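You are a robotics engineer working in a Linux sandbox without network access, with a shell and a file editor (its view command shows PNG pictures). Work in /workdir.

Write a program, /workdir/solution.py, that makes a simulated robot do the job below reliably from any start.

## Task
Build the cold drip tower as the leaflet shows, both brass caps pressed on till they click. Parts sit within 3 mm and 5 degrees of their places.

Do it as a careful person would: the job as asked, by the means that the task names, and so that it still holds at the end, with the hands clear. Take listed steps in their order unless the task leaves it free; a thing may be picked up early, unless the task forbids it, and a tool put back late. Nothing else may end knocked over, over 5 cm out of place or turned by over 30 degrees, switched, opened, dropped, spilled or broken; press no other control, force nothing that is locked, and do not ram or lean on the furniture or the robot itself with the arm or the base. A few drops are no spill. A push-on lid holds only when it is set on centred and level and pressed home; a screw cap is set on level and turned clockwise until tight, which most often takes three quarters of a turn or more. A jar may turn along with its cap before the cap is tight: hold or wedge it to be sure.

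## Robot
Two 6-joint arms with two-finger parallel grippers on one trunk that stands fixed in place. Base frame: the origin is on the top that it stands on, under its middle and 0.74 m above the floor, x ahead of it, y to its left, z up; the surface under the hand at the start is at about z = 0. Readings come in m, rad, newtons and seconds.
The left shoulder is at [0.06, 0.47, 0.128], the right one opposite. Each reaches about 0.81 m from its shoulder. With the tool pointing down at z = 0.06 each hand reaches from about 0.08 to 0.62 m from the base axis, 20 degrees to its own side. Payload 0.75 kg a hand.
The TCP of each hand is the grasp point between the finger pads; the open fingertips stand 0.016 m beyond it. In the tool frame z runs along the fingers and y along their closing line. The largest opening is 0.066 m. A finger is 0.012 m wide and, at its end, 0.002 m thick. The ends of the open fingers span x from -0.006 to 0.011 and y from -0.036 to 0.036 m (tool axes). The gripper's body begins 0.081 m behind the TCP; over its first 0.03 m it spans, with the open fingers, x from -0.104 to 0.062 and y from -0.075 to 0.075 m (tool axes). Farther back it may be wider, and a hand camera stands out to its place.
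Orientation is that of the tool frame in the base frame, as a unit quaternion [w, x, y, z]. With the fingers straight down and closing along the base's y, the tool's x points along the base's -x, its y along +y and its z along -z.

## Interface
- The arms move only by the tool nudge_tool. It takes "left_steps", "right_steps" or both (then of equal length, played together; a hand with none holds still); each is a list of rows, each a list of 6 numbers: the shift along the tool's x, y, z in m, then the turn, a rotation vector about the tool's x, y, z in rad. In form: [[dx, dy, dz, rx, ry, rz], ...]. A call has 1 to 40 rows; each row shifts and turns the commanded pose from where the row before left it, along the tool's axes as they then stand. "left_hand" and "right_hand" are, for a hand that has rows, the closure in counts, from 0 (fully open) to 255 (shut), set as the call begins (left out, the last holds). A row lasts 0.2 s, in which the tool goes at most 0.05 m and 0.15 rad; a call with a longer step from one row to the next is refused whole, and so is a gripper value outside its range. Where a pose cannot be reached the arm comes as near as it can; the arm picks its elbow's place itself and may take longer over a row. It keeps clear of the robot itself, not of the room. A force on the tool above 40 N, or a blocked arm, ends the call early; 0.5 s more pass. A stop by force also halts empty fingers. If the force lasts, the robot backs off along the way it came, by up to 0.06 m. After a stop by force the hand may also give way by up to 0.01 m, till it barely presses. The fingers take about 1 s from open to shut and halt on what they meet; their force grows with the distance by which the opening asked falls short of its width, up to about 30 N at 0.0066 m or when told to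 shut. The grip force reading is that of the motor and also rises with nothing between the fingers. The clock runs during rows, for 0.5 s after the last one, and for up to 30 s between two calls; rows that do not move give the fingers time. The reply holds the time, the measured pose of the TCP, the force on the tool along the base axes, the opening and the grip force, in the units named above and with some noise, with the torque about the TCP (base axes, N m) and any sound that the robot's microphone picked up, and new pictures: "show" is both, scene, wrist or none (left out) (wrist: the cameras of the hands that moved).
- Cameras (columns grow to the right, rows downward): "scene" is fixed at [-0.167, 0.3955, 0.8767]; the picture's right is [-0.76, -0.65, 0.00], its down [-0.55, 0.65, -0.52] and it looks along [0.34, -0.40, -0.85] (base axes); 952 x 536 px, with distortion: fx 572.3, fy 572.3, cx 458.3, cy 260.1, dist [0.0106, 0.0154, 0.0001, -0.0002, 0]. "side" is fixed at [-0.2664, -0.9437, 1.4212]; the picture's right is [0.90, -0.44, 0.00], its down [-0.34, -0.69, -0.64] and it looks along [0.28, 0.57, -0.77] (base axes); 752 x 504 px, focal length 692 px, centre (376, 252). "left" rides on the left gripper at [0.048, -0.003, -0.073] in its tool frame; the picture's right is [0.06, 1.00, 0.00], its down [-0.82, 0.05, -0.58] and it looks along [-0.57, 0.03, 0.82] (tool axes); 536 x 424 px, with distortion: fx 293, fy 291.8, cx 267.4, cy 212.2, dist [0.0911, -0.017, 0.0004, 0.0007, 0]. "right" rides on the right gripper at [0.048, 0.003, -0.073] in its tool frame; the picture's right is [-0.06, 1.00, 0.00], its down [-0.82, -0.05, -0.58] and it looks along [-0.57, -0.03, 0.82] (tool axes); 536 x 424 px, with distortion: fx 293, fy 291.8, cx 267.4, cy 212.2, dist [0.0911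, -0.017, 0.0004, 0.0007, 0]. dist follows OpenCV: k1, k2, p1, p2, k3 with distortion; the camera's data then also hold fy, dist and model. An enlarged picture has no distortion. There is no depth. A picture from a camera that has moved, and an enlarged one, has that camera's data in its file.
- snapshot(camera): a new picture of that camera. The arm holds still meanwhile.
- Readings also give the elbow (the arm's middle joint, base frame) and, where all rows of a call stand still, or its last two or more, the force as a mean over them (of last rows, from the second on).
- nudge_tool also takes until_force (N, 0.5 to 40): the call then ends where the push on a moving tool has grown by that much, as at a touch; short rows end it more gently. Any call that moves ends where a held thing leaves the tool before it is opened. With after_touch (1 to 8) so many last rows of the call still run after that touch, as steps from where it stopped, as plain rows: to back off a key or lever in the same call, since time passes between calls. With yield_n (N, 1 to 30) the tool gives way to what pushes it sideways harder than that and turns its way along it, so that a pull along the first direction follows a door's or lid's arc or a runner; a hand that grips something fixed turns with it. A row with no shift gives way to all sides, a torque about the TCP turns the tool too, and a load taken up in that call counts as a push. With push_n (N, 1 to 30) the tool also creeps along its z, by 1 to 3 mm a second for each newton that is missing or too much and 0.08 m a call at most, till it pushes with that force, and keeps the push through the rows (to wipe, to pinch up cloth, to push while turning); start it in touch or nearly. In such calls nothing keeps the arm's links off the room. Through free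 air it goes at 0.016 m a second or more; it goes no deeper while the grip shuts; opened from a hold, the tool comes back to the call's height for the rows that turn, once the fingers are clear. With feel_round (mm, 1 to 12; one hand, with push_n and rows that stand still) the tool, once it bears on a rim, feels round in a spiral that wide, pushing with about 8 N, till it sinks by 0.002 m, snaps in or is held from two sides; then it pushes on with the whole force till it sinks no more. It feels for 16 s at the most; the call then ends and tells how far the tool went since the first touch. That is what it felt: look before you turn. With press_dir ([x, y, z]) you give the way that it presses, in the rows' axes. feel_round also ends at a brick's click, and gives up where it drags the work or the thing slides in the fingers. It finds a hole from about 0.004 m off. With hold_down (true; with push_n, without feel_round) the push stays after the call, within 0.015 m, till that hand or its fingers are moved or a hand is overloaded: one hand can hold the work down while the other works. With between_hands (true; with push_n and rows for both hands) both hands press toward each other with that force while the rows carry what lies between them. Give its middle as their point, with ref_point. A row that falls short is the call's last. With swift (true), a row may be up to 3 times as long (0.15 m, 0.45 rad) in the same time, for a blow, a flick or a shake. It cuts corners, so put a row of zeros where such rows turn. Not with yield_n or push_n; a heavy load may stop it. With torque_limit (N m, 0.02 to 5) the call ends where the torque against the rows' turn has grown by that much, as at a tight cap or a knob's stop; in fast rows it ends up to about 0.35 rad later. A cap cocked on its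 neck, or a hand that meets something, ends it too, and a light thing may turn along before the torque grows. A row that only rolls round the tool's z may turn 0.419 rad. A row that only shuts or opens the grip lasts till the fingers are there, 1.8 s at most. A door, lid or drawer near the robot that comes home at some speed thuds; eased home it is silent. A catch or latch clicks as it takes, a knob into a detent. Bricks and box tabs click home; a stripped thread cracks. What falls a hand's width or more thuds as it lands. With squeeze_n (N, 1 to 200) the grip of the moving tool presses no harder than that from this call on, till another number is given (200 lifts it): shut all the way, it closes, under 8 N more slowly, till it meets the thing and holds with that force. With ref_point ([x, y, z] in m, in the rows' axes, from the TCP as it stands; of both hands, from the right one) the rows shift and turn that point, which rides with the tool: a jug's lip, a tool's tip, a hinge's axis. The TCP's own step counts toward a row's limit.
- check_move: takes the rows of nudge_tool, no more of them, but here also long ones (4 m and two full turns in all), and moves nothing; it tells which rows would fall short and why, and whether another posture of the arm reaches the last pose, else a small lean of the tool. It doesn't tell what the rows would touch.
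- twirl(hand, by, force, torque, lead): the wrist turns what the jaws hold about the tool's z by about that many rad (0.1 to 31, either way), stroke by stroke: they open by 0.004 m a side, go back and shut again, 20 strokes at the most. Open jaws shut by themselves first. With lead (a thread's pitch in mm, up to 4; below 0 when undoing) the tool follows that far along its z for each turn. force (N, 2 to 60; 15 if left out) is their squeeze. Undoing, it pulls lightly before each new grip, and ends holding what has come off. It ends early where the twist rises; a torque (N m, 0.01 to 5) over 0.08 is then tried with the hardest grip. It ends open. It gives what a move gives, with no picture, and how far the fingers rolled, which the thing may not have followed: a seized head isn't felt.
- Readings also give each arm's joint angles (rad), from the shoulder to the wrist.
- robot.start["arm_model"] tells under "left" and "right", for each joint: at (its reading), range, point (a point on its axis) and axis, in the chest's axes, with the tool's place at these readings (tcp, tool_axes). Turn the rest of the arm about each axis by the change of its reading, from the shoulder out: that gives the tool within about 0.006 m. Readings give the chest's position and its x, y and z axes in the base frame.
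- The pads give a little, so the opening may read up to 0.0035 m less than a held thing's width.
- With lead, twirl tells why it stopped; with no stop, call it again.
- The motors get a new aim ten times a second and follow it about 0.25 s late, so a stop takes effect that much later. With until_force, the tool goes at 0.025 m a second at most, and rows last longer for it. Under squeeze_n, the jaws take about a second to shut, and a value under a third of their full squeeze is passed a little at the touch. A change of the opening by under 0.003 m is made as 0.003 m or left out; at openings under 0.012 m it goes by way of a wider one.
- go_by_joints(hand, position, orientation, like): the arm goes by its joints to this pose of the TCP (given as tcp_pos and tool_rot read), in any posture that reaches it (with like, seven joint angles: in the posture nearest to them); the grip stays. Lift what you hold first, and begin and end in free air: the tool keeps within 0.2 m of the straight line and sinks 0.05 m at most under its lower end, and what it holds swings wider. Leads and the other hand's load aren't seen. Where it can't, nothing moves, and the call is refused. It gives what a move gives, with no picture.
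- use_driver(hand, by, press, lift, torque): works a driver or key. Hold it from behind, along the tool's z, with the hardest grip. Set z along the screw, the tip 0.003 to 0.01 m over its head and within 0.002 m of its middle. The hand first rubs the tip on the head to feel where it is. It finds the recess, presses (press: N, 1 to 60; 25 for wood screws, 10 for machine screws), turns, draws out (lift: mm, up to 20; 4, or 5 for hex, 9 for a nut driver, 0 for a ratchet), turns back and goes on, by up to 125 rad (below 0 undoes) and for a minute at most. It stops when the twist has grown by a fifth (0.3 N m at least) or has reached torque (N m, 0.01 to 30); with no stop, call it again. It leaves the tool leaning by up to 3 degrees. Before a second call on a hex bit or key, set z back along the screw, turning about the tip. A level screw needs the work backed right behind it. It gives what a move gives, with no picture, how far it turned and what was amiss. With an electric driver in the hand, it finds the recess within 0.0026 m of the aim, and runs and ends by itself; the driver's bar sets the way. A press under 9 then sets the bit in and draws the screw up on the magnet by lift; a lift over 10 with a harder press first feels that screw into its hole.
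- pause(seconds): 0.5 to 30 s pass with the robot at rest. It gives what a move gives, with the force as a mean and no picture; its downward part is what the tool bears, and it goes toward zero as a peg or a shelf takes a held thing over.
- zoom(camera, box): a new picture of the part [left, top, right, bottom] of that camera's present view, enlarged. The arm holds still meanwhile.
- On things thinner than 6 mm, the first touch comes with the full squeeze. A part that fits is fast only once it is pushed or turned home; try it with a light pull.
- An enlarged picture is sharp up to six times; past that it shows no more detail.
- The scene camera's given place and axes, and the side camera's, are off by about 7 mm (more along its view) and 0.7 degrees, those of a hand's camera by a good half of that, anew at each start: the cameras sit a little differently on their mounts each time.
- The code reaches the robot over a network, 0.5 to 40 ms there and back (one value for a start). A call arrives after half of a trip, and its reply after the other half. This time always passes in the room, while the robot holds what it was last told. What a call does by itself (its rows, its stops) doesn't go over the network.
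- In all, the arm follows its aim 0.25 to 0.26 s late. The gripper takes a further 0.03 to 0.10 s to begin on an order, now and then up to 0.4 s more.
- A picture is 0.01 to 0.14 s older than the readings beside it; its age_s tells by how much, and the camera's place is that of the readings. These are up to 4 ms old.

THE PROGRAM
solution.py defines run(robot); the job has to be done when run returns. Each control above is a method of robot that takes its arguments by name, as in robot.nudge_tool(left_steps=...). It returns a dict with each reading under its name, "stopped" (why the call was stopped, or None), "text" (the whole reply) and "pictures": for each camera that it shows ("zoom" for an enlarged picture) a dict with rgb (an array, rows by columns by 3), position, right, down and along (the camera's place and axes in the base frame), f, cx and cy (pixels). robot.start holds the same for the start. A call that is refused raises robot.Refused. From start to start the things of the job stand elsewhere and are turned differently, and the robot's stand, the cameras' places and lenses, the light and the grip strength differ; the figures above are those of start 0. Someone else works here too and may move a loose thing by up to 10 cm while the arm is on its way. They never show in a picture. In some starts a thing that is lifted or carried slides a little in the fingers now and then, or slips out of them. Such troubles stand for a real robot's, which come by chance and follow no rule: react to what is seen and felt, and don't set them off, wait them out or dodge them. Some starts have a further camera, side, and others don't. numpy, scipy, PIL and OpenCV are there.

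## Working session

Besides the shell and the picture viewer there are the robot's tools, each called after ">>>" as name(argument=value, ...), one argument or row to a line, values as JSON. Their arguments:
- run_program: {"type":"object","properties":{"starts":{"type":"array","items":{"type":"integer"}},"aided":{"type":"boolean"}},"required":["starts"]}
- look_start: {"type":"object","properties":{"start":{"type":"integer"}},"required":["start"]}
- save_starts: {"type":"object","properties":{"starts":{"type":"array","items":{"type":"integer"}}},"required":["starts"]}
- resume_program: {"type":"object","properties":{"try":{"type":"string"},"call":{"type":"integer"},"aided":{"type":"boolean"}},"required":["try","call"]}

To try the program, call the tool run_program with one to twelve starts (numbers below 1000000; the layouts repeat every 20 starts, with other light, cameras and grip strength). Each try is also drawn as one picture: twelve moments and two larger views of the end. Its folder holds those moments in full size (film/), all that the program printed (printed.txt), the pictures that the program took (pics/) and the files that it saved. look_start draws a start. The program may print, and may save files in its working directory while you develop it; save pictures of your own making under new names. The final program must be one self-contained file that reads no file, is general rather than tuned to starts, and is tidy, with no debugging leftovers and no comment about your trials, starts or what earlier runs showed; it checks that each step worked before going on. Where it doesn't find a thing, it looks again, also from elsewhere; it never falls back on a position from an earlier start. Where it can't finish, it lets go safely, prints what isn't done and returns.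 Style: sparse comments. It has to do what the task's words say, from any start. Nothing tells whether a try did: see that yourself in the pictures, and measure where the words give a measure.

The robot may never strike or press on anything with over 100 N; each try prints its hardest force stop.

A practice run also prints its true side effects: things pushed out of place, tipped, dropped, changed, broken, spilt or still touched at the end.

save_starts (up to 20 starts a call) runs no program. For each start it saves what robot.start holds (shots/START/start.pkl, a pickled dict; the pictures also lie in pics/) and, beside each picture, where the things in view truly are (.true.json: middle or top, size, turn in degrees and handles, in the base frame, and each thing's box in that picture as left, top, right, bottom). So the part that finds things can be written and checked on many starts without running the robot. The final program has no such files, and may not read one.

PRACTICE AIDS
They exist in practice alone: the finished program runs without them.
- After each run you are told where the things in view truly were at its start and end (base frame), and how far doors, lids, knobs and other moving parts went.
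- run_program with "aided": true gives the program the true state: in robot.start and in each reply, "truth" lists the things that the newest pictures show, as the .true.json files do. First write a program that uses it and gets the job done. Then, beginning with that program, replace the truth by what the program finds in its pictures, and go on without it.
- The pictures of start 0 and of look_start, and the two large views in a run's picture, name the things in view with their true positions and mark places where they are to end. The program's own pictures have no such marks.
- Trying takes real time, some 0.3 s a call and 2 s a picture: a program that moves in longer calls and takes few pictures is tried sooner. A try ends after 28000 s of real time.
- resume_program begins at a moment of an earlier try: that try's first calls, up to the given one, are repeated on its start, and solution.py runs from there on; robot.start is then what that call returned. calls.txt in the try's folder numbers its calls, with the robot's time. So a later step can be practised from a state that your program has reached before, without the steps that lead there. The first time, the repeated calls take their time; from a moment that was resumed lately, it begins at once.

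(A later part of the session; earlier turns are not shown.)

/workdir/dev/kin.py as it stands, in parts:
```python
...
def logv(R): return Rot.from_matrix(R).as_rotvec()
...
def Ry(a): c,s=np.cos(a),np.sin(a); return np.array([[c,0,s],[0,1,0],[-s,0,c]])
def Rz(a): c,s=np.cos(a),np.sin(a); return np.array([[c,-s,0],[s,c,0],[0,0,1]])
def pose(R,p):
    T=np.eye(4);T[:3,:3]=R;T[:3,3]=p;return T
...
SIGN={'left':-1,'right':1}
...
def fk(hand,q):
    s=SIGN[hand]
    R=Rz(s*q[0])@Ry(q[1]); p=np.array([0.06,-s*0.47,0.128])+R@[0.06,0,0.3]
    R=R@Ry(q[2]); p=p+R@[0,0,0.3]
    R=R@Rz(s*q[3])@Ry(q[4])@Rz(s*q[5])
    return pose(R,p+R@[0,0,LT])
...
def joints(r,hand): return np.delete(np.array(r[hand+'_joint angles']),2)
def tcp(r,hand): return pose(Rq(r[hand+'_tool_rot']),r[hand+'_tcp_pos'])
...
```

>>> run_program(
  starts=[20,21,22,23,24,25,26,27,28,29],
  aided=true,
)

```text
start 20: the program ran to its end; ended at 129 s after 95 calls; force stops 0; side effects: none; picture: runs/009_start20/film.png
truly, at the start (base frame, m): drip tower base middle [0.186, -0.062, 0.017], turned -9.0 degrees; long dark post middle [0.318, 0.33, 0.064], turned -90.0 degrees; short pale post middle [0.318, -0.31, 0.057], turned -90.0 degrees; wooden deck middle [0.386, 0.265, 0.015], turned -90.0 degrees; long dark post middle [0.318, 0.27, 0.064], turned -90.0 degrees; short pale post middle [0.318, -0.37, 0.057], turned -90.0 degrees; wooden deck middle [0.384, -0.233, 0.015], turned 88.0 degrees; glass carafe middle [0.327, 0.099, 0.037], turned 5.0 degrees; white carafe lid middle [0.176, 0.228, 0.017], turned 79.0 degrees; amber coffee chamber middle [0.212, 0.351, 0.037], turned 123.0 degrees; filter plunger middle [0.244, 0.196, 0.037], turned -97.0 degrees; black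 chamber lid middle [0.124, 0.298, 0.007], turned -166.0 degrees; blue water glass middle [0.218, -0.22, 0.04], turned -90.0 degrees; drip needle middle [0.291, -0.225, 0.051], turned -32.0 degrees; blue lid middle [0.241, -0.34, 0.017], turned -90.0 degrees; brass cap middle [0.399, 0.105, 0.011], turned 115.0 degrees
truly, at the end (base frame, m): drip tower base middle [0.186, -0.062, 0.017], turned -9.0 degrees; long dark post middle [0.318, 0.33, 0.064], turned -90.0 degrees; short pale post middle [0.318, -0.31, 0.057], turned -90.0 degrees; wooden deck middle [0.386, 0.265, 0.015], turned -90.0 degrees; long dark post middle [0.318, 0.27, 0.064], turned -90.0 degrees; short pale post middle [0.318, -0.37, 0.057], turned -90.0 degrees; wooden deck middle [0.384, -0.233, 0.015], turned 88.0 degrees; glass carafe middle [0.327, 0.099, 0.037], turned 5.0 degrees; white carafe lid middle [0.176, 0.228, 0.017], turned 79.0 degrees; amber coffee chamber middle [0.212, 0.351, 0.037], turned 123.0 degrees; filter plunger middle [0.244, 0.196, 0.037], turned -97.0 degrees; black chamber lid middle [0.124, 0.298, 0.007], turned -166.0 degrees; blue water glass middle [0.218, -0.22, 0.04], turned -90.0 degrees; drip needle middle [0.291, -0.225, 0.051], turned -32.0 degrees; blue lid middle [0.241, -0.34, 0.017], turned -90.0 degrees; brass cap middle [0.399, 0.105, 0.011], turned 115.0 degrees
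 far as the arm can: row 1 (row 1: the arm would meet the robot's body; short by 0.012 m and 0.017 rad)"]
None ["left hand out of reach, approached as far as the arm can: row 1 (row 1: the arm would meet the robot's body; short by 0.02 m and 0.035 rad)"]
None ["left hand out of reach, approached as far as the arm can: row 1 (row 1: the arm would meet the robot's body; short by 0.014 m and 0.035 rad)"]
None ["left hand out of reach, approached as far as the arm can: row 1 (row 1: the arm would meet the robot's body; short by 0.012 m and 0.017 rad)"]
None ["left hand out of reach, approached as far as the arm can: row 1 (row 1: the arm would meet the robot's body; short by 0.006 m and 0.017 rad)"]
None ["left hand out of reach, approached as far as the arm can: row 1 (row 1: the arm would meet the robot's body; short by 0.005 m and 0.017 rad)"]
None ["left hand out of reach, approached as far as the arm can: row 2 (row 2: the arm would meet the robot's body; short by 0.024 m and 0.052 rad)"]
None ["left hand out of reach, approached as far as the arm can: row 1 (row 1: the arm would meet the robot's body; short by 0.021 m and 0.052 rad)"]
None ["left hand out of reach, approached as far as the arm can: row 1 (row 1: the arm would meet the robot's body; short by 0.024 m and 0.07 rad)"]
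None ["left hand out of reach, approached as far as the arm can: row 1 (row 1: the arm would meet the robot's body; short by 0.014 m and 0.035 rad)"]
None ["left hand out of reach, approached as far as the arm can: row 1 (row 1: the arm would meet the robot's body; short by 0.017 m and 0.052 rad)"]
None ["left hand out of reach, approached as far as the arm can: row 2 (row 2: the arm would meet the robot's body; short by 0.02 m and 0.035 rad)"]
None ["left hand out of reach, approached as far as the arm can: row 2 (row 2: the arm would meet the robot's body; short by 0.004 m and 0.0 rad)"]
None ["left hand out of reach, approached as far as the arm can: row 2 (row 2: the arm would meet the robot's body; short by 0.023 m and 0.035 rad)"]
None ["left hand out of reach, approached as far as the arm can: row 2 (row 2: the arm would meet the robot's body; short by 0.028 m and 0.052 rad)"]
None ["left hand out of reach, approached as far as the arm can: row 3 (row 3: the arm would meet the robot's body; short by 0.01 m and 0.017 rad)"]
None ["left hand out of reach, approached as far as the arm can: row 2 (row 2: the arm would meet the robot's body; short by 0.016 m and 0.035 rad)"]

start 21: the program ran to its end; ended at 108 s after 75 calls; force stops 0; side effects: none; picture: runs/009_start21/film.png
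truly, at the start (base frame, m): drip tower base middle [0.245, -0.008, 0.017], turned -149.0 degrees; long dark post middle [0.368, 0.33, 0.064], turned -90.0 degrees; short pale post middle [0.368, -0.31, 0.057], turned -90.0 degrees; wooden deck middle [0.436, 0.265, 0.015], turned -90.0 degrees; long dark post middle [0.368, 0.27, 0.064], turned -90.0 degrees; short pale post middle [0.368, -0.37, 0.057], turned -90.0 degrees; wooden deck middle [0.469, -0.4, 0.014], turned 115.0 degrees; glass carafe middle [0.363, 0.17, 0.04], turned -90.0 degrees; white carafe lid middle [0.147, 0.3, 0.007], turned -120.0 degrees; amber coffee chamber middle [0.288, 0.36, 0.037], turned -81.0 degrees; filter plunger middle [0.293, 0.245, 0.037], turned -90.0 degrees; black chamber lid middle [0.272, 0.18, 0.017], turned 151.0 degrees; blue water glass middle [0.268, -0.22, 0.04], turned -90.0 degrees; drip needle middle [0.353, -0.413, 0.041], turned -75.0 degrees; blue lid middle [0.285, -0.391, 0.017], turned 138.0 degrees; brass cap middle [0.397, 0.098, 0.01], turned -3.0 degrees
truly, at the end (base frame, m): drip tower base middle [0.245, -0.008, 0.017], turned -149.0 degrees; long dark post middle [0.368, 0.33, 0.064], turned -90.0 degrees; short pale post middle [0.368, -0.31, 0.057], turned -90.0 degrees; wooden deck middle [0.436, 0.265, 0.015], turned -90.0 degrees; long dark post middle [0.368, 0.27, 0.064], turned -90.0 degrees; short pale post middle [0.368, -0.37, 0.057], turned -90.0 degrees; wooden deck middle [0.469, -0.4, 0.014], turned 115.0 degrees; glass carafe middle [0.363, 0.17, 0.04], turned -90.0 degrees; white carafe lid middle [0.147, 0.3, 0.007], turned -120.0 degrees; amber coffee chamber middle [0.288, 0.36, 0.037], turned -81.0 degrees; filter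 plunger middle [0.293, 0.245, 0.037], turned -90.0 degrees; black chamber lid middle [0.272, 0.18, 0.017], turned 151.0 degrees; blue water glass middle [0.268, -0.22, 0.04], turned -90.0 degrees; drip needle middle [0.353, -0.413, 0.041], turned -75.0 degrees; blue lid middle [0.285, -0.391, 0.017], turned 138.0 degrees; brass cap middle [0.397, 0.098, 0.01], turned -3.0 degrees
vm 2 True /workdir/runs/009_start21
0.08112120628356934

start 22: the program ran to its end; ended at 109 s after 75 calls; force stops 0; side effects: none; picture: runs/009_start22/film.png
truly, at the start (base frame, m): drip tower base middle [0.234, -0.057, 0.017], turned 147.0 degrees; long dark post middle [0.368, 0.28, 0.064], turned -90.0 degrees; short pale post middle [0.368, -0.36, 0.057], turned -90.0 degrees; wooden deck middle [0.436, 0.215, 0.015], turned -90.0 degrees; long dark post middle [0.368, 0.22, 0.064], turned -90.0 degrees; short pale post middle [0.368, -0.42, 0.057], turned -90.0 degrees; wooden deck middle [0.436, -0.355, 0.015], turned -90.0 degrees; glass carafe middle [0.363, 0.12, 0.04], turned -90.0 degrees; white carafe lid middle [0.229, 0.103, 0.017], turned 13.0 degrees; amber coffee chamber middle [0.257, 0.371, 0.024], turned -4.0 degrees; filter plunger middle [0.293, 0.195, 0.037], turned -90.0 degrees; black chamber lid middle [0.144, 0.214, 0.007], turned 154.0 degrees; blue water glass middle [0.147, -0.211, 0.03], turned -31.0 degrees; drip needle middle [0.384, -0.21, 0.051], turned -134.0 degrees; blue lid middle [0.302, -0.444, 0.017], turned 1.0 degrees; brass cap middle [0.381, 0.04, 0.01], turned 7.0 degrees
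truly, at the end (base frame, m): drip tower base middle [0.234, -0.057, 0.017], turned 147.0 degrees; long dark post middle [0.368, 0.28, 0.064], turned -90.0 degrees; short pale post middle [0.368, -0.36, 0.057], turned -90.0 degrees; wooden deck middle [0.436, 0.215, 0.015], turned -90.0 degrees; long dark post middle [0.368, 0.22, 0.064], turned -90.0 degrees; short pale post middle [0.368, -0.42, 0.057], turned -90.0 degrees; wooden deck middle [0.436, -0.355, 0.015], turned -90.0 degrees; glass carafe middle [0.363, 0.12, 0.04], turned -90.0 degrees; white carafe lid middle [0.229, 0.103, 0.017], turned 13.0 degrees; amber coffee chamber middle [0.257, 0.371, 0.024], turned -4.0 degrees; filter plunger middle [0.293, 0.195, 0.037], turned -90.0 degrees; black chamber lid middle [0.144, 0.214, 0.007], turned 154.0 degrees; blue water glass middle [0.147, -0.211, 0.03], turned -31.0 degrees; drip needle middle [0.384, -0.21, 0.051], turned -134.0 degrees; blue lid middle [0.302, -0.444, 0.017], turned 1.0 degrees; brass cap middle [0.381, 0.04, 0.01], turned 7.0 degrees
vm 2 True /workdir/runs/009_start22
0.13912630081176758

start 23: the program ran to its end; ended at 109 s after 75 calls; force stops 0; side effects: none; picture: runs/009_start23/film.png
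truly, at the start (base frame, m): drip tower base middle [0.338, -0.024, 0.017], turned -44.0 degrees; long dark post middle [0.368, 0.33, 0.064], turned -90.0 degrees; short pale post middle [0.368, -0.31, 0.057], turned -90.0 degrees; wooden deck middle [0.436, 0.265, 0.015], turned -90.0 degrees; long dark post middle [0.368, 0.27, 0.064], turned -90.0 degrees; short pale post middle [0.368, -0.37, 0.057], turned -90.0 degrees; wooden deck middle [0.474, -0.383, 0.014], turned -60.0 degrees; glass carafe middle [0.337, 0.146, 0.04], turned 26.0 degrees; white carafe lid middle [0.253, 0.17, 0.017], turned -90.0 degrees; amber coffee chamber middle [0.303, 0.43, 0.024], turned 1.0 degrees; filter plunger middle [0.293, 0.245, 0.037], turned -90.0 degrees; black chamber lid middle [0.182, 0.236, 0.009], turned -118.0 degrees; blue water glass middle [0.163, -0.144, 0.03], turned 116.0 degrees; drip needle middle [0.261, -0.411, 0.041], turned -54.0 degrees; blue lid middle [0.296, -0.224, 0.017], turned -118.0 degrees; brass cap middle [0.436, 0.142, 0.021], turned -90.0 degrees
truly, at the end (base frame, m): drip tower base middle [0.338, -0.024, 0.017], turned -44.0 degrees; long dark post middle [0.368, 0.33, 0.064], turned -90.0 degrees; short pale post middle [0.368, -0.31, 0.057], turned -90.0 degrees; wooden deck middle [0.436, 0.265, 0.015], turned -90.0 degrees; long dark post middle [0.368, 0.27, 0.064], turned -90.0 degrees; short pale post middle [0.368, -0.37, 0.057], turned -90.0 degrees; wooden deck middle [0.474, -0.383, 0.014], turned -60.0 degrees; glass carafe middle [0.337, 0.146, 0.04], turned 26.0 degrees; white carafe lid middle [0.253, 0.17, 0.017], turned -90.0 degrees; amber coffee chamber middle [0.303, 0.43, 0.024], turned 1.0 degrees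; filter plunger middle [0.293, 0.245, 0.037], turned -90.0 degrees; black chamber lid middle [0.182, 0.236, 0.009], turned -118.0 degrees; blue water glass middle [0.163, -0.144, 0.03], turned 116.0 degrees; drip needle middle [0.261, -0.411, 0.041], turned -54.0 degrees; blue lid middle [0.296, -0.224, 0.017], turned -118.0 degrees; brass cap middle [0.436, 0.142, 0.021], turned -90.0 degrees
vm 2 True /workdir/runs/009_start23
0.11950325965881348

start 24: the program ran to its end; ended at 106 s after 75 calls; force stops 0; side effects: none; picture: runs/009_start24/film.png
truly, at the start (base frame, m): drip tower base middle [0.266, 0.039, 0.017], turned 141.0 degrees; long dark post middle [0.368, 0.38, 0.064], turned -90.0 degrees; short pale post middle [0.368, -0.26, 0.057], turned -90.0 degrees; wooden deck middle [0.436, 0.315, 0.015], turned -90.0 degrees; long dark post middle [0.368, 0.32, 0.064], turned -90.0 degrees; short pale post middle [0.368, -0.32, 0.057], turned -90.0 degrees; wooden deck middle [0.436, -0.255, 0.015], turned -90.0 degrees; glass carafe middle [0.365, 0.198, 0.04], turned -90.0 degrees; white carafe lid middle [0.141, 0.263, 0.007], turned 105.0 degrees; amber coffee chamber middle [0.267, 0.481, 0.024], turned 174.0 degrees; filter plunger middle [0.297, 0.34, 0.037], turned 67.0 degrees; black chamber lid middle [0.224, 0.276, 0.017], turned -117.0 degrees; blue water glass middle [0.268, -0.126, 0.04], turned 170.0 degrees; drip needle middle [0.316, -0.19, 0.051], turned 104.0 degrees; blue lid middle [0.293, -0.278, 0.017], turned -7.0 degrees; brass cap middle [0.305, 0.232, 0.021], turned 73.0 degrees
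truly, at the end (base frame, m): drip tower base middle [0.266, 0.039, 0.017], turned 141.0 degrees; long dark post middle [0.368, 0.38, 0.064], turned -90.0 degrees; short pale post middle [0.368, -0.26, 0.057], turned -90.0 degrees; wooden deck middle [0.436, 0.315, 0.015], turned -90.0 degrees; long dark post middle [0.368, 0.32, 0.064], turned -90.0 degrees; short pale post middle [0.368, -0.32, 0.057], turned -90.0 degrees; wooden deck middle [0.436, -0.255, 0.015], turned -90.0 degrees; glass carafe middle [0.365, 0.198, 0.04], turned -90.0 degrees; white carafe lid middle [0.141, 0.263, 0.007], turned 105.0 degrees; amber coffee chamber middle [0.267, 0.481, 0.024], turned 174.0 degrees; filter plunger middle [0.297, 0.34, 0.037], turned 67.0 degrees; black chamber lid middle [0.224, 0.276, 0.017], turned -117.0 degrees; blue water glass middle [0.268, -0.126, 0.04], turned 170.0 degrees; drip needle middle [0.316, -0.19, 0.051], turned 104.0 degrees; blue lid middle [0.293, -0.278, 0.017], turned -7.0 degrees; brass cap middle [0.305, 0.232, 0.021], turned 73.0 degrees
vm 2 True /workdir/runs/009_start24
0.12335515022277832

start 25: the program ran to its end; ended at 106 s after 75 calls; force stops 0; side effects: none; picture: runs/009_start25/film.png
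truly, at the start (base frame, m): drip tower base middle [0.305, -0.037, 0.017], turned 89.0 degrees; long dark post middle [0.368, 0.33, 0.064], turned -90.0 degrees; short pale post middle [0.368, -0.31, 0.057], turned -90.0 degrees; wooden deck middle [0.436, 0.265, 0.015], turned -90.0 degrees; long dark post middle [0.368, 0.27, 0.064], turned -90.0 degrees; short pale post middle [0.368, -0.37, 0.057], turned -90.0 degrees; wooden deck middle [0.48, -0.399, 0.011], turned 60.0 degrees; glass carafe middle [0.363, 0.17, 0.04], turned -90.0 degrees; white carafe lid middle [0.258, 0.132, 0.017], turned 47.0 degrees; amber coffee chamber middle [0.228, 0.431, 0.024], turned 0.0 degrees; filter plunger middle [0.308, 0.312, 0.037], turned -25.0 degrees; black chamber lid middle [0.183, 0.304, 0.009], turned -45.0 degrees; blue water glass middle [0.173, -0.142, 0.03], turned -64.0 degrees; drip needle middle [0.337, -0.232, 0.051], turned -11.0 degrees; blue lid middle [0.263, -0.404, 0.017], turned 134.0 degrees; brass cap middle [0.436, 0.142, 0.021], turned -90.0 degrees
truly, at the end (base frame, m): drip tower base middle [0.305, -0.037, 0.017], turned 89.0 degrees; long dark post middle [0.368, 0.33, 0.064], turned -90.0 degrees; short pale post middle [0.368, -0.31, 0.057], turned -90.0 degrees; wooden deck middle [0.436, 0.265, 0.015], turned -90.0 degrees; long dark post middle [0.368, 0.27, 0.064], turned -90.0 degrees; short pale post middle [0.368, -0.37, 0.057], turned -90.0 degrees; wooden deck middle [0.48, -0.399, 0.011], turned 60.0 degrees; glass carafe middle [0.363, 0.17, 0.04], turned -90.0 degrees; white carafe lid middle [0.258, 0.132, 0.017], turned 47.0 degrees; amber coffee chamber middle [0.228, 0.431, 0.024], turned 0.0 degrees; filter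 plunger middle [0.308, 0.312, 0.037], turned -25.0 degrees; black chamber lid middle [0.183, 0.304, 0.009], turned -45.0 degrees; blue water glass middle [0.173, -0.142, 0.03], turned -64.0 degrees; drip needle middle [0.337, -0.232, 0.051], turned -11.0 degrees; blue lid middle [0.263, -0.404, 0.017], turned 134.0 degrees; brass cap middle [0.436, 0.142, 0.021], turned -90.0 degrees
vm 2 True /workdir/runs/009_start25
0.0788736343383789

start 26: the program ran to its end; ended at 107 s after 75 calls; force stops 0; side effects: none; picture: runs/009_start26/film.png
truly, at the start (base frame, m): drip tower base middle [0.256, -0.118, 0.017], turned -169.0 degrees; long dark post middle [0.368, 0.23, 0.064], turned -90.0 degrees; short pale post middle [0.368, -0.41, 0.057], turned -90.0 degrees; wooden deck middle [0.436, 0.165, 0.015], turned -90.0 degrees; long dark post middle [0.368, 0.17, 0.064], turned -90.0 degrees; short pale post middle [0.368, -0.47, 0.057], turned -90.0 degrees; wooden deck middle [0.436, -0.405, 0.015], turned -90.0 degrees; glass carafe middle [0.363, 0.07, 0.04], turned -90.0 degrees; white carafe lid middle [0.279, 0.065, 0.017], turned -46.0 degrees; amber coffee chamber middle [0.302, 0.257, 0.037], turned 22.0 degrees; filter plunger middle [0.304, 0.157, 0.037], turned 34.0 degrees; black chamber lid middle [0.182, 0.229, 0.009], turned 30.0 degrees; blue water glass middle [0.156, -0.241, 0.03], turned 61.0 degrees; drip needle middle [0.331, -0.373, 0.051], turned -93.0 degrees; blue lid middle [0.271, -0.408, 0.017], turned 82.0 degrees; brass cap middle [0.45, -0.003, 0.01], turned -4.0 degrees
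truly, at the end (base frame, m): drip tower base middle [0.256, -0.118, 0.017], turned -169.0 degrees; long dark post middle [0.368, 0.23, 0.064], turned -90.0 degrees; short pale post middle [0.368, -0.41, 0.057], turned -90.0 degrees; wooden deck middle [0.436, 0.165, 0.015], turned -90.0 degrees; long dark post middle [0.368, 0.17, 0.064], turned -90.0 degrees; short pale post middle [0.368, -0.47, 0.057], turned -90.0 degrees; wooden deck middle [0.436, -0.405, 0.015], turned -90.0 degrees; glass carafe middle [0.363, 0.07, 0.04], turned -90.0 degrees; white carafe lid middle [0.279, 0.065, 0.017], turned -46.0 degrees; amber coffee chamber middle [0.302, 0.257, 0.037], turned 22.0 degrees; filter plunger middle [0.304, 0.157, 0.037], turned 34.0 degrees; black chamber lid middle [0.182, 0.229, 0.009], turned 30.0 degrees; blue water glass middle [0.156, -0.241, 0.03], turned 61.0 degrees; drip needle middle [0.331, -0.373, 0.051], turned -93.0 degrees; blue lid middle [0.271, -0.408, 0.017], turned 82.0 degrees; brass cap middle [0.45, -0.003, 0.01], turned -4.0 degrees
vm 2 True /workdir/runs/009_start26
0.10123348236083984

start 27: the program ran to its end; ended at 107 s after 75 calls; force stops 0; side effects: none; picture: runs/009_start27/film.png
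truly, at the start (base frame, m): drip tower base middle [0.298, -0.017, 0.017], turned 143.0 degrees; long dark post middle [0.368, 0.33, 0.064], turned -90.0 degrees; short pale post middle [0.368, -0.31, 0.057], turned -90.0 degrees; wooden deck middle [0.427, 0.346, 0.015], turned 91.0 degrees; long dark post middle [0.368, 0.27, 0.064], turned -90.0 degrees; short pale post middle [0.368, -0.37, 0.057], turned -90.0 degrees; wooden deck middle [0.436, -0.305, 0.015], turned -90.0 degrees; glass carafe middle [0.325, 0.155, 0.04], turned 25.0 degrees; white carafe lid middle [0.234, 0.179, 0.017], turned 115.0 degrees; amber coffee chamber middle [0.293, 0.325, 0.037], turned -90.0 degrees; filter plunger middle [0.31, 0.259, 0.037], turned 57.0 degrees; black chamber lid middle [0.204, 0.311, 0.017], turned 116.0 degrees; blue water glass middle [0.271, -0.197, 0.04], turned 139.0 degrees; drip needle middle [0.397, -0.158, 0.051], turned 27.0 degrees; blue lid middle [0.286, -0.379, 0.017], turned 11.0 degrees; brass cap middle [0.436, 0.142, 0.021], turned -90.0 degrees
truly, at the end (base frame, m): drip tower base middle [0.298, -0.017, 0.017], turned 143.0 degrees; long dark post middle [0.368, 0.33, 0.064], turned -90.0 degrees; short pale post middle [0.368, -0.31, 0.057], turned -90.0 degrees; wooden deck middle [0.427, 0.346, 0.015], turned 91.0 degrees; long dark post middle [0.368, 0.27, 0.064], turned -90.0 degrees; short pale post middle [0.368, -0.37, 0.057], turned -90.0 degrees; wooden deck middle [0.436, -0.305, 0.015], turned -90.0 degrees; glass carafe middle [0.325, 0.155, 0.04], turned 25.0 degrees; white carafe lid middle [0.234, 0.179, 0.017], turned 115.0 degrees; amber coffee chamber middle [0.293, 0.325, 0.037], turned -90.0 degrees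; filter plunger middle [0.31, 0.259, 0.037], turned 57.0 degrees; black chamber lid middle [0.204, 0.311, 0.017], turned 116.0 degrees; blue water glass middle [0.271, -0.197, 0.04], turned 139.0 degrees; drip needle middle [0.397, -0.158, 0.051], turned 27.0 degrees; blue lid middle [0.286, -0.379, 0.017], turned 11.0 degrees; brass cap middle [0.436, 0.142, 0.021], turned -90.0 degrees
vm 2 True /workdir/runs/009_start27
0.08071494102478027

start 28: the program ran to its end; ended at 108 s after 75 calls; force stops 0; side effects: none; picture: runs/009_start28/film.png
truly, at the start (base frame, m): drip tower base middle [0.249, 0.031, 0.017], turned -42.0 degrees; long dark post middle [0.318, 0.38, 0.064], turned -90.0 degrees; short pale post middle [0.318, -0.26, 0.057], turned -90.0 degrees; wooden deck middle [0.407, 0.375, 0.015], turned -107.0 degrees; long dark post middle [0.318, 0.32, 0.064], turned -90.0 degrees; short pale post middle [0.318, -0.32, 0.057], turned -90.0 degrees; wooden deck middle [0.415, -0.336, 0.014], turned -91.0 degrees; glass carafe middle [0.287, 0.222, 0.04], turned -168.0 degrees; white carafe lid middle [0.174, 0.274, 0.017], turned 59.0 degrees; amber coffee chamber middle [0.221, 0.479, 0.024], turned 1.0 degrees; filter plunger middle [0.243, 0.295, 0.037], turned -90.0 degrees; black chamber lid middle [0.101, 0.263, 0.007], turned -82.0 degrees; blue water glass middle [0.214, -0.128, 0.04], turned 31.0 degrees; drip needle middle [0.376, -0.113, 0.051], turned -55.0 degrees; blue lid middle [0.254, -0.261, 0.017], turned 75.0 degrees; brass cap middle [0.364, 0.212, 0.021], turned -95.0 degrees
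truly, at the end (base frame, m): drip tower base middle [0.249, 0.031, 0.017], turned -42.0 degrees; long dark post middle [0.318, 0.38, 0.064], turned -90.0 degrees; short pale post middle [0.318, -0.26, 0.057], turned -90.0 degrees; wooden deck middle [0.407, 0.375, 0.015], turned -107.0 degrees; long dark post middle [0.318, 0.32, 0.064], turned -90.0 degrees; short pale post middle [0.318, -0.32, 0.057], turned -90.0 degrees; wooden deck middle [0.415, -0.336, 0.014], turned -91.0 degrees; glass carafe middle [0.287, 0.222, 0.04], turned -168.0 degrees; white carafe lid middle [0.174, 0.274, 0.017], turned 59.0 degrees; amber coffee chamber middle [0.221, 0.479, 0.024], turned 1.0 degrees; filter plunger middle [0.243, 0.295, 0.037], turned -90.0 degrees; black chamber lid middle [0.101, 0.263, 0.007], turned -82.0 degrees; blue water glass middle [0.214, -0.128, 0.04], turned 31.0 degrees; drip needle middle [0.376, -0.113, 0.051], turned -55.0 degrees; blue lid middle [0.254, -0.261, 0.017], turned 75.0 degrees; brass cap middle [0.364, 0.212, 0.021], turned -95.0 degrees
vm 2 True /workdir/runs/009_start28
0.11267447471618652

start 29: the program ran to its end; ended at 108 s after 75 calls; force stops 0; side effects: none; picture: runs/009_start29/film.png
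truly, at the start (base frame, m): drip tower base middle [0.255, -0.027, 0.017], turned 46.0 degrees; long dark post middle [0.368, 0.33, 0.064], turned -90.0 degrees; short pale post middle [0.366, -0.307, 0.057], turned -88.0 degrees; wooden deck middle [0.436, 0.265, 0.015], turned -90.0 degrees; long dark post middle [0.368, 0.27, 0.064], turned -90.0 degrees; short pale post middle [0.368, -0.367, 0.057], turned -88.0 degrees; wooden deck middle [0.434, -0.3, 0.015], turned -88.0 degrees; glass carafe middle [0.355, 0.134, 0.04], turned -172.0 degrees; white carafe lid middle [0.225, 0.268, 0.017], turned -36.0 degrees; amber coffee chamber middle [0.306, 0.429, 0.024], turned 175.0 degrees; filter plunger middle [0.233, 0.348, 0.037], turned 84.0 degrees; black chamber lid middle [0.146, 0.263, 0.007], turned -65.0 degrees; blue water glass middle [0.263, -0.22, 0.04], turned -88.0 degrees; drip needle middle [0.381, -0.168, 0.051], turned 175.0 degrees; blue lid middle [0.282, -0.348, 0.017], turned 167.0 degrees; brass cap middle [0.331, 0.231, 0.021], turned 46.0 degrees
truly, at the end (base frame, m): drip tower base middle [0.255, -0.027, 0.017], turned 46.0 degrees; long dark post middle [0.368, 0.33, 0.064], turned -90.0 degrees; short pale post middle [0.366, -0.307, 0.057], turned -88.0 degrees; wooden deck middle [0.436, 0.265, 0.015], turned -90.0 degrees; long dark post middle [0.368, 0.27, 0.064], turned -90.0 degrees; short pale post middle [0.368, -0.367, 0.057], turned -88.0 degrees; wooden deck middle [0.434, -0.3, 0.015], turned -88.0 degrees; glass carafe middle [0.355, 0.134, 0.04], turned -172.0 degrees; white carafe lid middle [0.225, 0.268, 0.017], turned -36.0 degrees; amber coffee chamber middle [0.306, 0.429, 0.024], turned 175.0 degrees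; filter plunger middle [0.233, 0.348, 0.037], turned 84.0 degrees; black chamber lid middle [0.146, 0.263, 0.007], turned -65.0 degrees; blue water glass middle [0.263, -0.22, 0.04], turned -88.0 degrees; drip needle middle [0.381, -0.168, 0.051], turned 175.0 degrees; blue lid middle [0.282, -0.348, 0.017], turned 167.0 degrees; brass cap middle [0.331, 0.231, 0.021], turned 46.0 degrees
vm 2 True /workdir/runs/009_start29
0.08248209953308105
```

```bash
cd /workdir/dev; cat > t15.py <<'E'
from vis0 import *
np.set_printoptions(linewidth=200,suppress=True,precision=1)
L=pickle.load(open('../runs/009_start20/log.pkl','rb'))
for h,g,e,q0,q,d,learn,r in L:
    if 'reach' in r['text']:
        T=fk(h,g);T2=fk(h,q);print(h,T[:3,3]*1e3,T2[:3,3]*1e3,np.round(q,2).tolist(),r['text'].split('short by')[1][:24])
print([ (h,fk(h,q)[:3,3]*1e3) for h,g,e,q0,q,d,learn,r in L if 'reach' not in r['text'] and h=='left'][11:])
L=pickle.load(open('../runs/009_start23/log.pkl','rb'))
for h,g,e,q0,q,d,learn,r in L[22:52]:
    T=fk(h,g);T2=fk(h,q);print(h[0],d.astype(int),(T2[:3,3]-T[:3,3])*1e3,(q-q0)*1e3,(e-q)*1e3)
E
python3 t15.py | cut -c1-400 | awk 'NR<=6 || NR>22'
```

```text
left [184.  -64.9 199.1] [184.4 -55.9 201.7] [1.34, 0.24, 1.46, -0.0, 0.84, 0.0]  0.008 m and 0.0 rad)
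ri
left [184.  -64.9 199.1] [184.7 -56.3 198. ] [1.34, 0.25, 1.46, 0.0, 0.84, -0.0]  0.015 m and 0.017 rad)

left [184.  -64.9 199.1] [184.5 -56.5 191.2] [1.34, 0.26, 1.46, -0.0, 0.84, 0.0]  0.02 m and 0.017 rad)
r
left [183.1 -66.8 186.5] [183.5 -61.8 177. ] [1.34, 0.3, 1.44, -0.0, 0.85, 0.0]  0.024 m and 0.07 rad)
r
left [183.1 -66.8 183.5] [183.2 -61.7 174.4] [1.34, 0.3, 1.44, -0.0, 0.85, 0.0]  0.014 m and 0.035 rad)

left [183.1 -66.8 180.5] [183.  -61.8 172. ] [1.34, 0.31, 1.44, -0.0, 0.85, 0.0]  0.017 m and 0.052 rad)

left [185.5 -66.1 117.6] [ 193.7 -104.5  232. ] [1.34, 0.29, 1.4, 0.0, 0.61, -0.0]  0.02 m and 0.035 rad)
r
left [185.1 -68.2 116.9] [179.8 -47.5  60.1] [1.35, 0.4, 1.68, -0.01, 0.55, 0.02]  0.004 m and 0.0 rad)
ri
left [185.1 -68.2 116.9] [190.2 -95.4 196.2] [1.34, 0.31, 1.44, 0.01, 0.63, -0.01]  0.023 m and 0.035 rad)

left [185.1 -68.2 116.9] [188.1 -91.  177.7] [1.34, 0.32, 1.47, 0.01, 0.63, -0.0]  0.028 m and 0.052 rad)

left [185.1 -68.2 113.9] [184.6 -69.3 114.9] [1.34, 0.36, 1.58, -0.01, 0.6, 0.01]  0.01 m and 0.017 rad)
r
left [185.1 -68.2 107.9] [172.5 -21.8  46.3] [1.35, 0.36, 1.78, -0.01, 0.54, 0.01]  0.016 m and 0.035 rad)

[('left', array([185.2,  39.3, 249. ])), ('left', array([189.9, -77.8,  97.6])), ('left', array([ 195.2, -105.6,  235.7])), ('left', array([181.1, -34.4,  46.4])), ('left', array([192.6, -96.2, 199.2])), ('left', array([172.9, -15.9,  40.3])), ('left', array([192. , -99.1, 156.3])), ('left', array([180.2, -47.6,  72.9])), ('left', array([191.1, -84.3,  88.9])), ('left', array([181.9,  48.3, 247.9]
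l [ 1  1 -1  1 -1  1] [ 2.1  1.5 -1.8] [ 985.2  232.9 -269.1  104.  -548.7 1492.3] [ 10.8  -5.7 -15.8  -7.2  -7.2  16.5]
l [ 1  1 -1 -1 -1  1] [ 0.4  2.1 -1.9] [ 134.1  300.  -241.2 -101.6  -62.1  170. ] [  3.7  -4.2 -19.2  -0.  -10.3   3.5]
l [ 1  1 -1  1 -1  0] [-0.2  0.2 -0.1] [ 3.8 -1.1 -0.7 -4.4 -7.8  8.1] [  0.9  -2.5 -21.6  10.4  -4.5  -4.6]
l [-1  1 -1  1  1 -1] [-0.4 -0.5 -0.2] [-2.7  2.6 -4.1 13.3  2.9 -5.2] [ -1.4  -3.8 -20.2   1.5   4.6  -5.4]
l [ 1  0  0 -1  1  0] [-0.4 -0.3 -0.2] [ -0.8  -0.3   0.1   2.3   0.8 -12.1] [  3.1  -3.5 -20.3  -9.4   4.8   6.7]
l [ 1  1 -1 -1  0  1] [0.1 0.3 0.4] [-0.1  0.5 -1.   0.1  0.6 -0.1] [  5.4  -2.6 -20.4 -15.4   4.2  14.9]
l [ 1  1  0 -1  0  1] [1.  0.8 0.4] [  3.3   1.2  -2.6 -18.8   3.5  19.4] [  3.9  -3.2 -17.8  -2.2   0.7   2.5]
l [ 0  0  1  1 -1 -1] [-0.9 -0.  -2.8] [ 1.1  3.   4.2  9.1 -2.3 -4.3] [ 2.7 -6.2  2.   4.3 -8.  -7.9]
l [-1 -1 -1  0 -1  0] [ 0.5 -1.8  5.3] [-1.8 -7.2 -7.6  4.6 -7.9 -7.9] [ -1.4 -40.7 -14.7  -0.4  -1.1  -0. ]
l [ 0  1  1 -1 -1  1] [ 0.4  2.1 -2.2] [-2.3  2.8 23.1 -3.5 -5.1  5.1] [ 0.9 -0.8 -6.3 -6.7 -1.7  4.9]
l [ 1  1 -1  0 -1  0] [-0.   0.4 -1.8] [  5.    6.5  -1.7 -10.8  -3.2   7.7] [  1.6  -4.7 -16.    4.1  -6.8  -2.8]
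l [-1 -1  1  1 -1 -1] [-0.  -0.8  2.3] [ -3.4   0.3  -2.2  16.6  -3.6 -19. ] [ -0.5 -44.4   8.5  -2.4 -15.2   4. ]
l [ 1 -1  1 -1 -1  1] [0.9 0.6 0.4] [  0.6   0.2  15.5 -12.2 -14.2  16.2] [  2.9 -44.4   7.6  -0.6 -16.4  -0.6]
l [ 0  0  1  1 -1 -1] [-0.6  0.1  0.8] [  0.2  -2.9  15.5   9.7 -18.4  -9.8] [  2.7 -41.5   2.2  -3.7 -10.4   3.8]
l [ 0  1  1 -1 -1  1] [ 0.3  0.9 -1.9] [-1.5  5.5  8.3 -2.3 -7.3 -2.3] [  4.2  -3.9  -0.9  -4.5 -10.1   8. ]
l [ 1  1  1 -1 -1  1] [ 1.6 -0.   0.1] [   4.    54.6  104.8   -5.2 -161.4    8.2] [  5.3  -6.9   6.6  -4.2 -14.6  10.4]
l [ 1 -1  1  0 -1  1] [ 0.6  0.7 -1.5] [  1.1  -3.   11.6  -0.7 -11.5   3.3] [  5.7 -44.2  -1.6  -3.5  -5.3   9.9]
l [ 1  0 -1  0  1  0] [-0.1  0.6  0.3] [ 1.2 -1.9 -4.2  0.   8.2  2.2] [  5.4 -42.4 -18.2  -3.5   4.    7.7]
l [ 0  1 -1  0  0  0] [0.3 0.3 0.7] [-0.2  0.9 -2.8 -0.6  1.5  2. ] [  5.6  -4.7 -16.5  -2.9   2.5   5.8]
l [ 1 -1  1 -1  1  1] [-1.3  1.4 -0.6] [ 6.6 -6.9  7.5 -6.1  4.3 11.3] [  3.9 -40.7  -4.9  -1.4   1.5   2.7]
l [-1  1 -1  1 -1 -1] [ 0.6  0.2 -0.3] [ -2.7   1.    2.1   3.5 -15.3  -6.8] [  0.3  -2.7 -24.7  -2.9   4.3   2.4]
l [ 1  1 -1  0  1  0] [ 0.3 -1.6  0.5] [ 2.5  3.8 -8.8 -2.3  5.1  3.9] [  3.2  -5.  -20.6  -0.5  10.2  -1.5]
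l [-1 -1  1  0  1  0] [-0.9  1.  -0.9] [ 0.3 -2.2  3.1 -3.1 12.5  2.4] [ -1.7 -41.3  -4.8   2.6   2.2  -3.9]
l [-1  1  1  1 -1 -1] [ 0.7 -0.3 -0. ] [ -2.4   6.   -0.    4.8 -11.8  -6.3] [-0.3 -6.4 -0.6 -2.7 -2.6  2.6]
l [ 1  1  1  0 -1  0] [ 0.4  1.  -0.2] [ -0.1  -0.2  11.2  -2.7 -10.    1.6] [ 4.6 -4.1 -4.6 -0.  -2.2  0.9]
l [ 1  1  1  1 -1  0] [0.1 0.4 0.4] [ 1.6  3.2  3.9 -3.3 -8.8  3.8] [ 3.5 -3.  -4.9  3.1 -2.1 -2.9]
l [-1  1  1  1 -1 -1] [ 0.3  0.2 -0.1] [-0.2  4.9  4.5  0.  -9.4 -0.1] [-1.2 -3.5 -5.2  6.5 -1.3 -2.4]
l [-1  1  1  1 -1 -1] [-0.1 -0.2 -0.1] [-1.1  4.5  2.8 10.1 -6.  -7.5] [-0.4 -4.4 -3.5 -0.3 -3.2  2.2]
l [ 1  1  1 -1 -1  0] [-0.5 -0.1 -0.6] [  0.2   3.7   5.9   1.5  -8.5 -10.1] [ 4.1 -5.  -3.8 -8.5 -4.2 12.3]
l [-1 -1  1  1  1 -1] [-0.9 -1.   1.3] [-135.3 -381.6   46.2   92.6  338.7 -160. ] [ -3.  -34.8   0.8   0.8   0.7   0.8]
```

View /workdir/start0/pics/000_side.png

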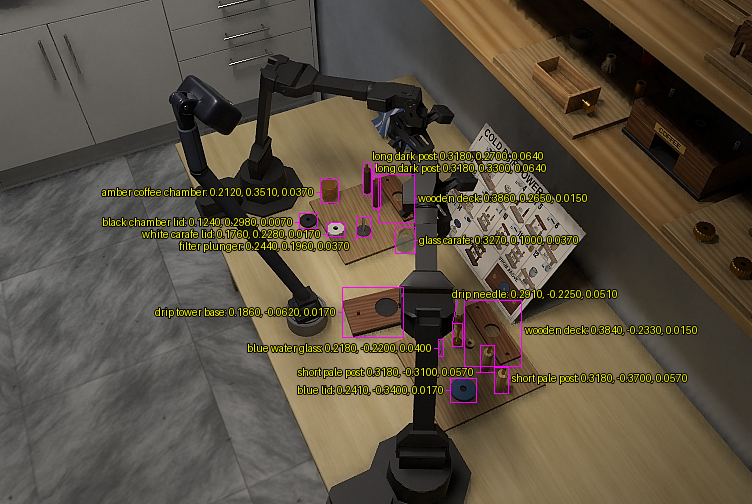

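```bash
cd /workdir/dev; cat > t16.py <<'E'
from vis0 import *
from scipy.optimize import least_squares
np.set_printoptions(linewidth=200,suppress=True,precision=2)
for st in (21,23,26):
  L=pickle.load(open(f'../runs/009_start{st}/log.pkl','rb'))
  for hand in SIGN:
    E=[]
    for h,g,e,q0,q,d,learn,r in L:
        if h!=hand: continue
        j=joints(r,h);T=fk(h,j);R=tcp(r,h);s=SIGN[h]
        el=np.array([0.06,-s*0.47,0.128])+Rz(s*j[0])@Ry(j[1])@[0.06,0,0.3]
        Z=Rz(s*j[0]).T
        E.append(np.r_[Z@(R[:3,3]-T[:3,3]),Z@logv(R[:3,:3]@T[:3,:3].T),Z@(r[h+'_elbow']-el),q-j]*1e3)
    E=np.array(E);print(st,hand,'mean',E.mean(0));print('          sd',E.std(0))
print(np.array([r['chest position'] for *_,r in L]).std(0)*1e3,np.array([r['chest axes'] for *_,r in L]).std(0).ravel()*1e3)
# idle arm noise
A=np.array([np.r_[r['right_tcp_pos'],r['right_tool_rot'],r['right_elbow'],joints(r,'right')] for h,g,e,q0,q,d,learn,r in L[22:52]])*1e3
print(A[::2])
E
python3 t16.py
```

```text
21 left mean [-0.33 -0.07  0.03 -0.74 -0.54  0.45 -0.39 -0.02  0.14 -0.08 -1.4   1.99  0.72 -1.13  0.24]
          sd [0.23 0.31 0.33 0.75 1.17 1.04 0.39 0.27 0.26 0.8  0.75 1.07 1.34 1.18 1.61]
21 right mean [-0.37  0.04  0.1   0.52 -0.76 -0.63 -0.41  0.09  0.09 -0.03 -1.66  1.91  0.27 -1.02  0.62]
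          sd [0.21 0.3  0.36 1.1  1.36 1.   0.33 0.34 0.3  0.88 0.86 1.11 2.02 1.48 2.11]
23 left mean [-0.35  0.06  0.11 -0.45 -0.66  0.93 -0.35  0.    0.17 -0.16 -1.61  2.16  0.01 -1.21  0.99]
          sd [0.19 0.29 0.36 1.13 1.29 1.11 0.34 0.3  0.26 0.82 0.75 1.31 1.84 1.54 1.76]
23 right mean [-0.36  0.09  0.08  0.46 -0.71 -0.28 -0.44  0.01  0.07  0.06 -1.58  2.13  0.39 -1.25  0.36]
          sd [0.2  0.3  0.42 1.01 1.47 1.05 0.36 0.27 0.34 0.71 0.84 0.94 1.84 1.4  2.05]
26 left mean [-0.27 -0.02  0.24 -0.32 -0.7   0.55 -0.44 -0.06  0.3   0.05 -1.56  1.91  0.06 -1.05  0.67]
          sd [0.22 0.42 0.41 0.8  1.11 1.1  0.29 0.33 0.37 0.84 0.93 1.64 1.05 1.44 1.17]
26 right mean [-0.36  0.01  0.04  0.43 -0.56 -0.84 -0.5  -0.03  0.02  0.01 -1.44  1.58  0.32 -0.71  0.73]
          sd [0.24 0.25 0.35 1.06 1.46 1.07 0.31 0.34 0.27 0.84 0.95 1.04 2.1  1.29 2.4 ]
[0. 0. 0.] [0. 0. 0. 0. 0. 0. 0. 0. 0.]
[[  358.3  -510.2   210.1     1.    718.   -697.      2.     61.1  -470.    433.9  -131.   -192.   1843.     -3.   1487.  -1731. ]
 [  358.2  -510.2   210.2     1.    717.   -697.      2.     61.1  -470.    433.9  -131.   -192.   1843.     -3.   1487.  -1731. ]
 [  358.   -510.2   210.2     0.    717.   -697.      3.     61.1  -470.    433.9  -133.   -194.   1845.     -3.   1487.  -1731. ]
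 [  357.9  -510.3   210.3     0.    717.   -697.      3.     61.1  -470.    433.9  -133.   -194.   1845.     -3.   1487.  -1731. ]
 [  357.9  -510.3   210.4     0.    717.   -697.      3.     60.   -470.1   433.9  -133.   -194.   1845.     -3.   1487.  -1731. ]
 [  357.8  -510.3   210.5    -1.    717.   -697.      3.     60.   -470.1   433.9  -133.   -195.   1845.     -3.   1487.  -1731. ]
 [  357.6  -510.    210.6    -1.    717.   -697.      3.     60.   -470.1   433.9  -133.   -195.   1845.     -2.   1485.  -1731. ]
 [  357.6  -510.    210.7    -1.    717.   -697.      3.     60.   -470.1   433.9  -133.   -195.   1845.     -2.   1485.  -1731. ]
 [  357.5  -510.1   210.9    -1.    717.   -697.      4.     60.   -470.1   433.9  -133.   -197.   1845.     -2.   1485.  -1731. ]
 [  357.5  -510.1   211.     -1.    716.   -698.      4.     60.   -470.1   433.9  -133.   -197.   1847.     -2.   1485.  -1731. ]
 [  357.5  -510.1   211.1    -1.    716.   -698.      4.     59.   -469.9   433.9  -133.   -197.   1847.     -2.   1485.  -1731. ]
 [  357.4  -510.2   211.     -2.    716.   -698.      4.     59.   -469.9   433.9  -133.   -199.   1847.     -2.   1485.  -1731. ]
 [  357.4  -510.2   211.2    -2.    716.   -698.      4.     59.   -469.9   433.9  -133.   -199.   1847.     -2.   1485.  -1731. ]
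 [  357.4  -510.2   211.3    -2.    716.   -698.      4.     59.   -469.9   433.9  -133.   -199.   1847.     -2.   1485.  -1731. ]
 [  357.4  -510.2   211.4    -3.    716.   -698.      5.     59.   -469.9   433.9  -133.   -199.   1847.     -2.   1485.  -1731. ]]
```

```bash
cd /workdir/dev; cat > t16.py <<'E'
from vis0 import *
from scipy.optimize import least_squares
np.set_printoptions(linewidth=200,suppress=True,precision=2)
def fk2(hand,q,p):
    s=SIGN[hand]
    R=Rz(s*q[0])@Ry(q[1]); P=np.array([0.06+p[4],-s*(0.47+p[5]),0.128+p[6]])+R@[p[0],0,p[1]]
    R=R@Ry(q[2]); P=P+R@[0,0,p[2]]
    R=R@Rz(s*q[3])@Ry(q[4])@Rz(s*q[5])
    return pose(R,P+R@[0,0,p[3]])
D=[]
for st in range(21,30):
    D+=[(x[0],x[-1]) for x in pickle.load(open(f'../runs/009_start{st}/log.pkl','rb'))]
for run in ('005_start17','005_start7'):
    D+=[(x[0],x[2]) for x in pickle.load(open(f'../runs/{run}/data.pkl','rb'))[1]]*2
f=lambda p:np.ravel([fk2(h,joints(r,h),p*1e-3)[:3,3]-r[h+'_tcp_pos'] for h,r in D])*1e3
r=least_squares(f,[60,300,300,199.7,0,0,0]);print(r.x,r.fun.std())
r=least_squares(lambda x:f(np.r_[x[0],300,300,x[1],0,0,0]),[60,199.7]);print(r.x,r.fun.std())
for hand in SIGN:
  E=np.array([logv(fk2(h,joints(r,h),np.zeros(7))[:3,:3].T@tcp(r,h)[:3,:3]) for h,r in D if h==hand])*1e3;print(E.mean(0),E.std(0))
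E
python3 t16.py
```

```text
[ 59.57 299.96 299.93 199.82   0.04  -0.07   0.15] 0.2851145979205291
[ 59.61 199.7 ] 0.28717251182865755
[ 0.02 -0.76 -0.8 ] [1.06 1.21 1.11]
[ 0.06 -0.8   0.71] [1.05 1.26 1.14]
```

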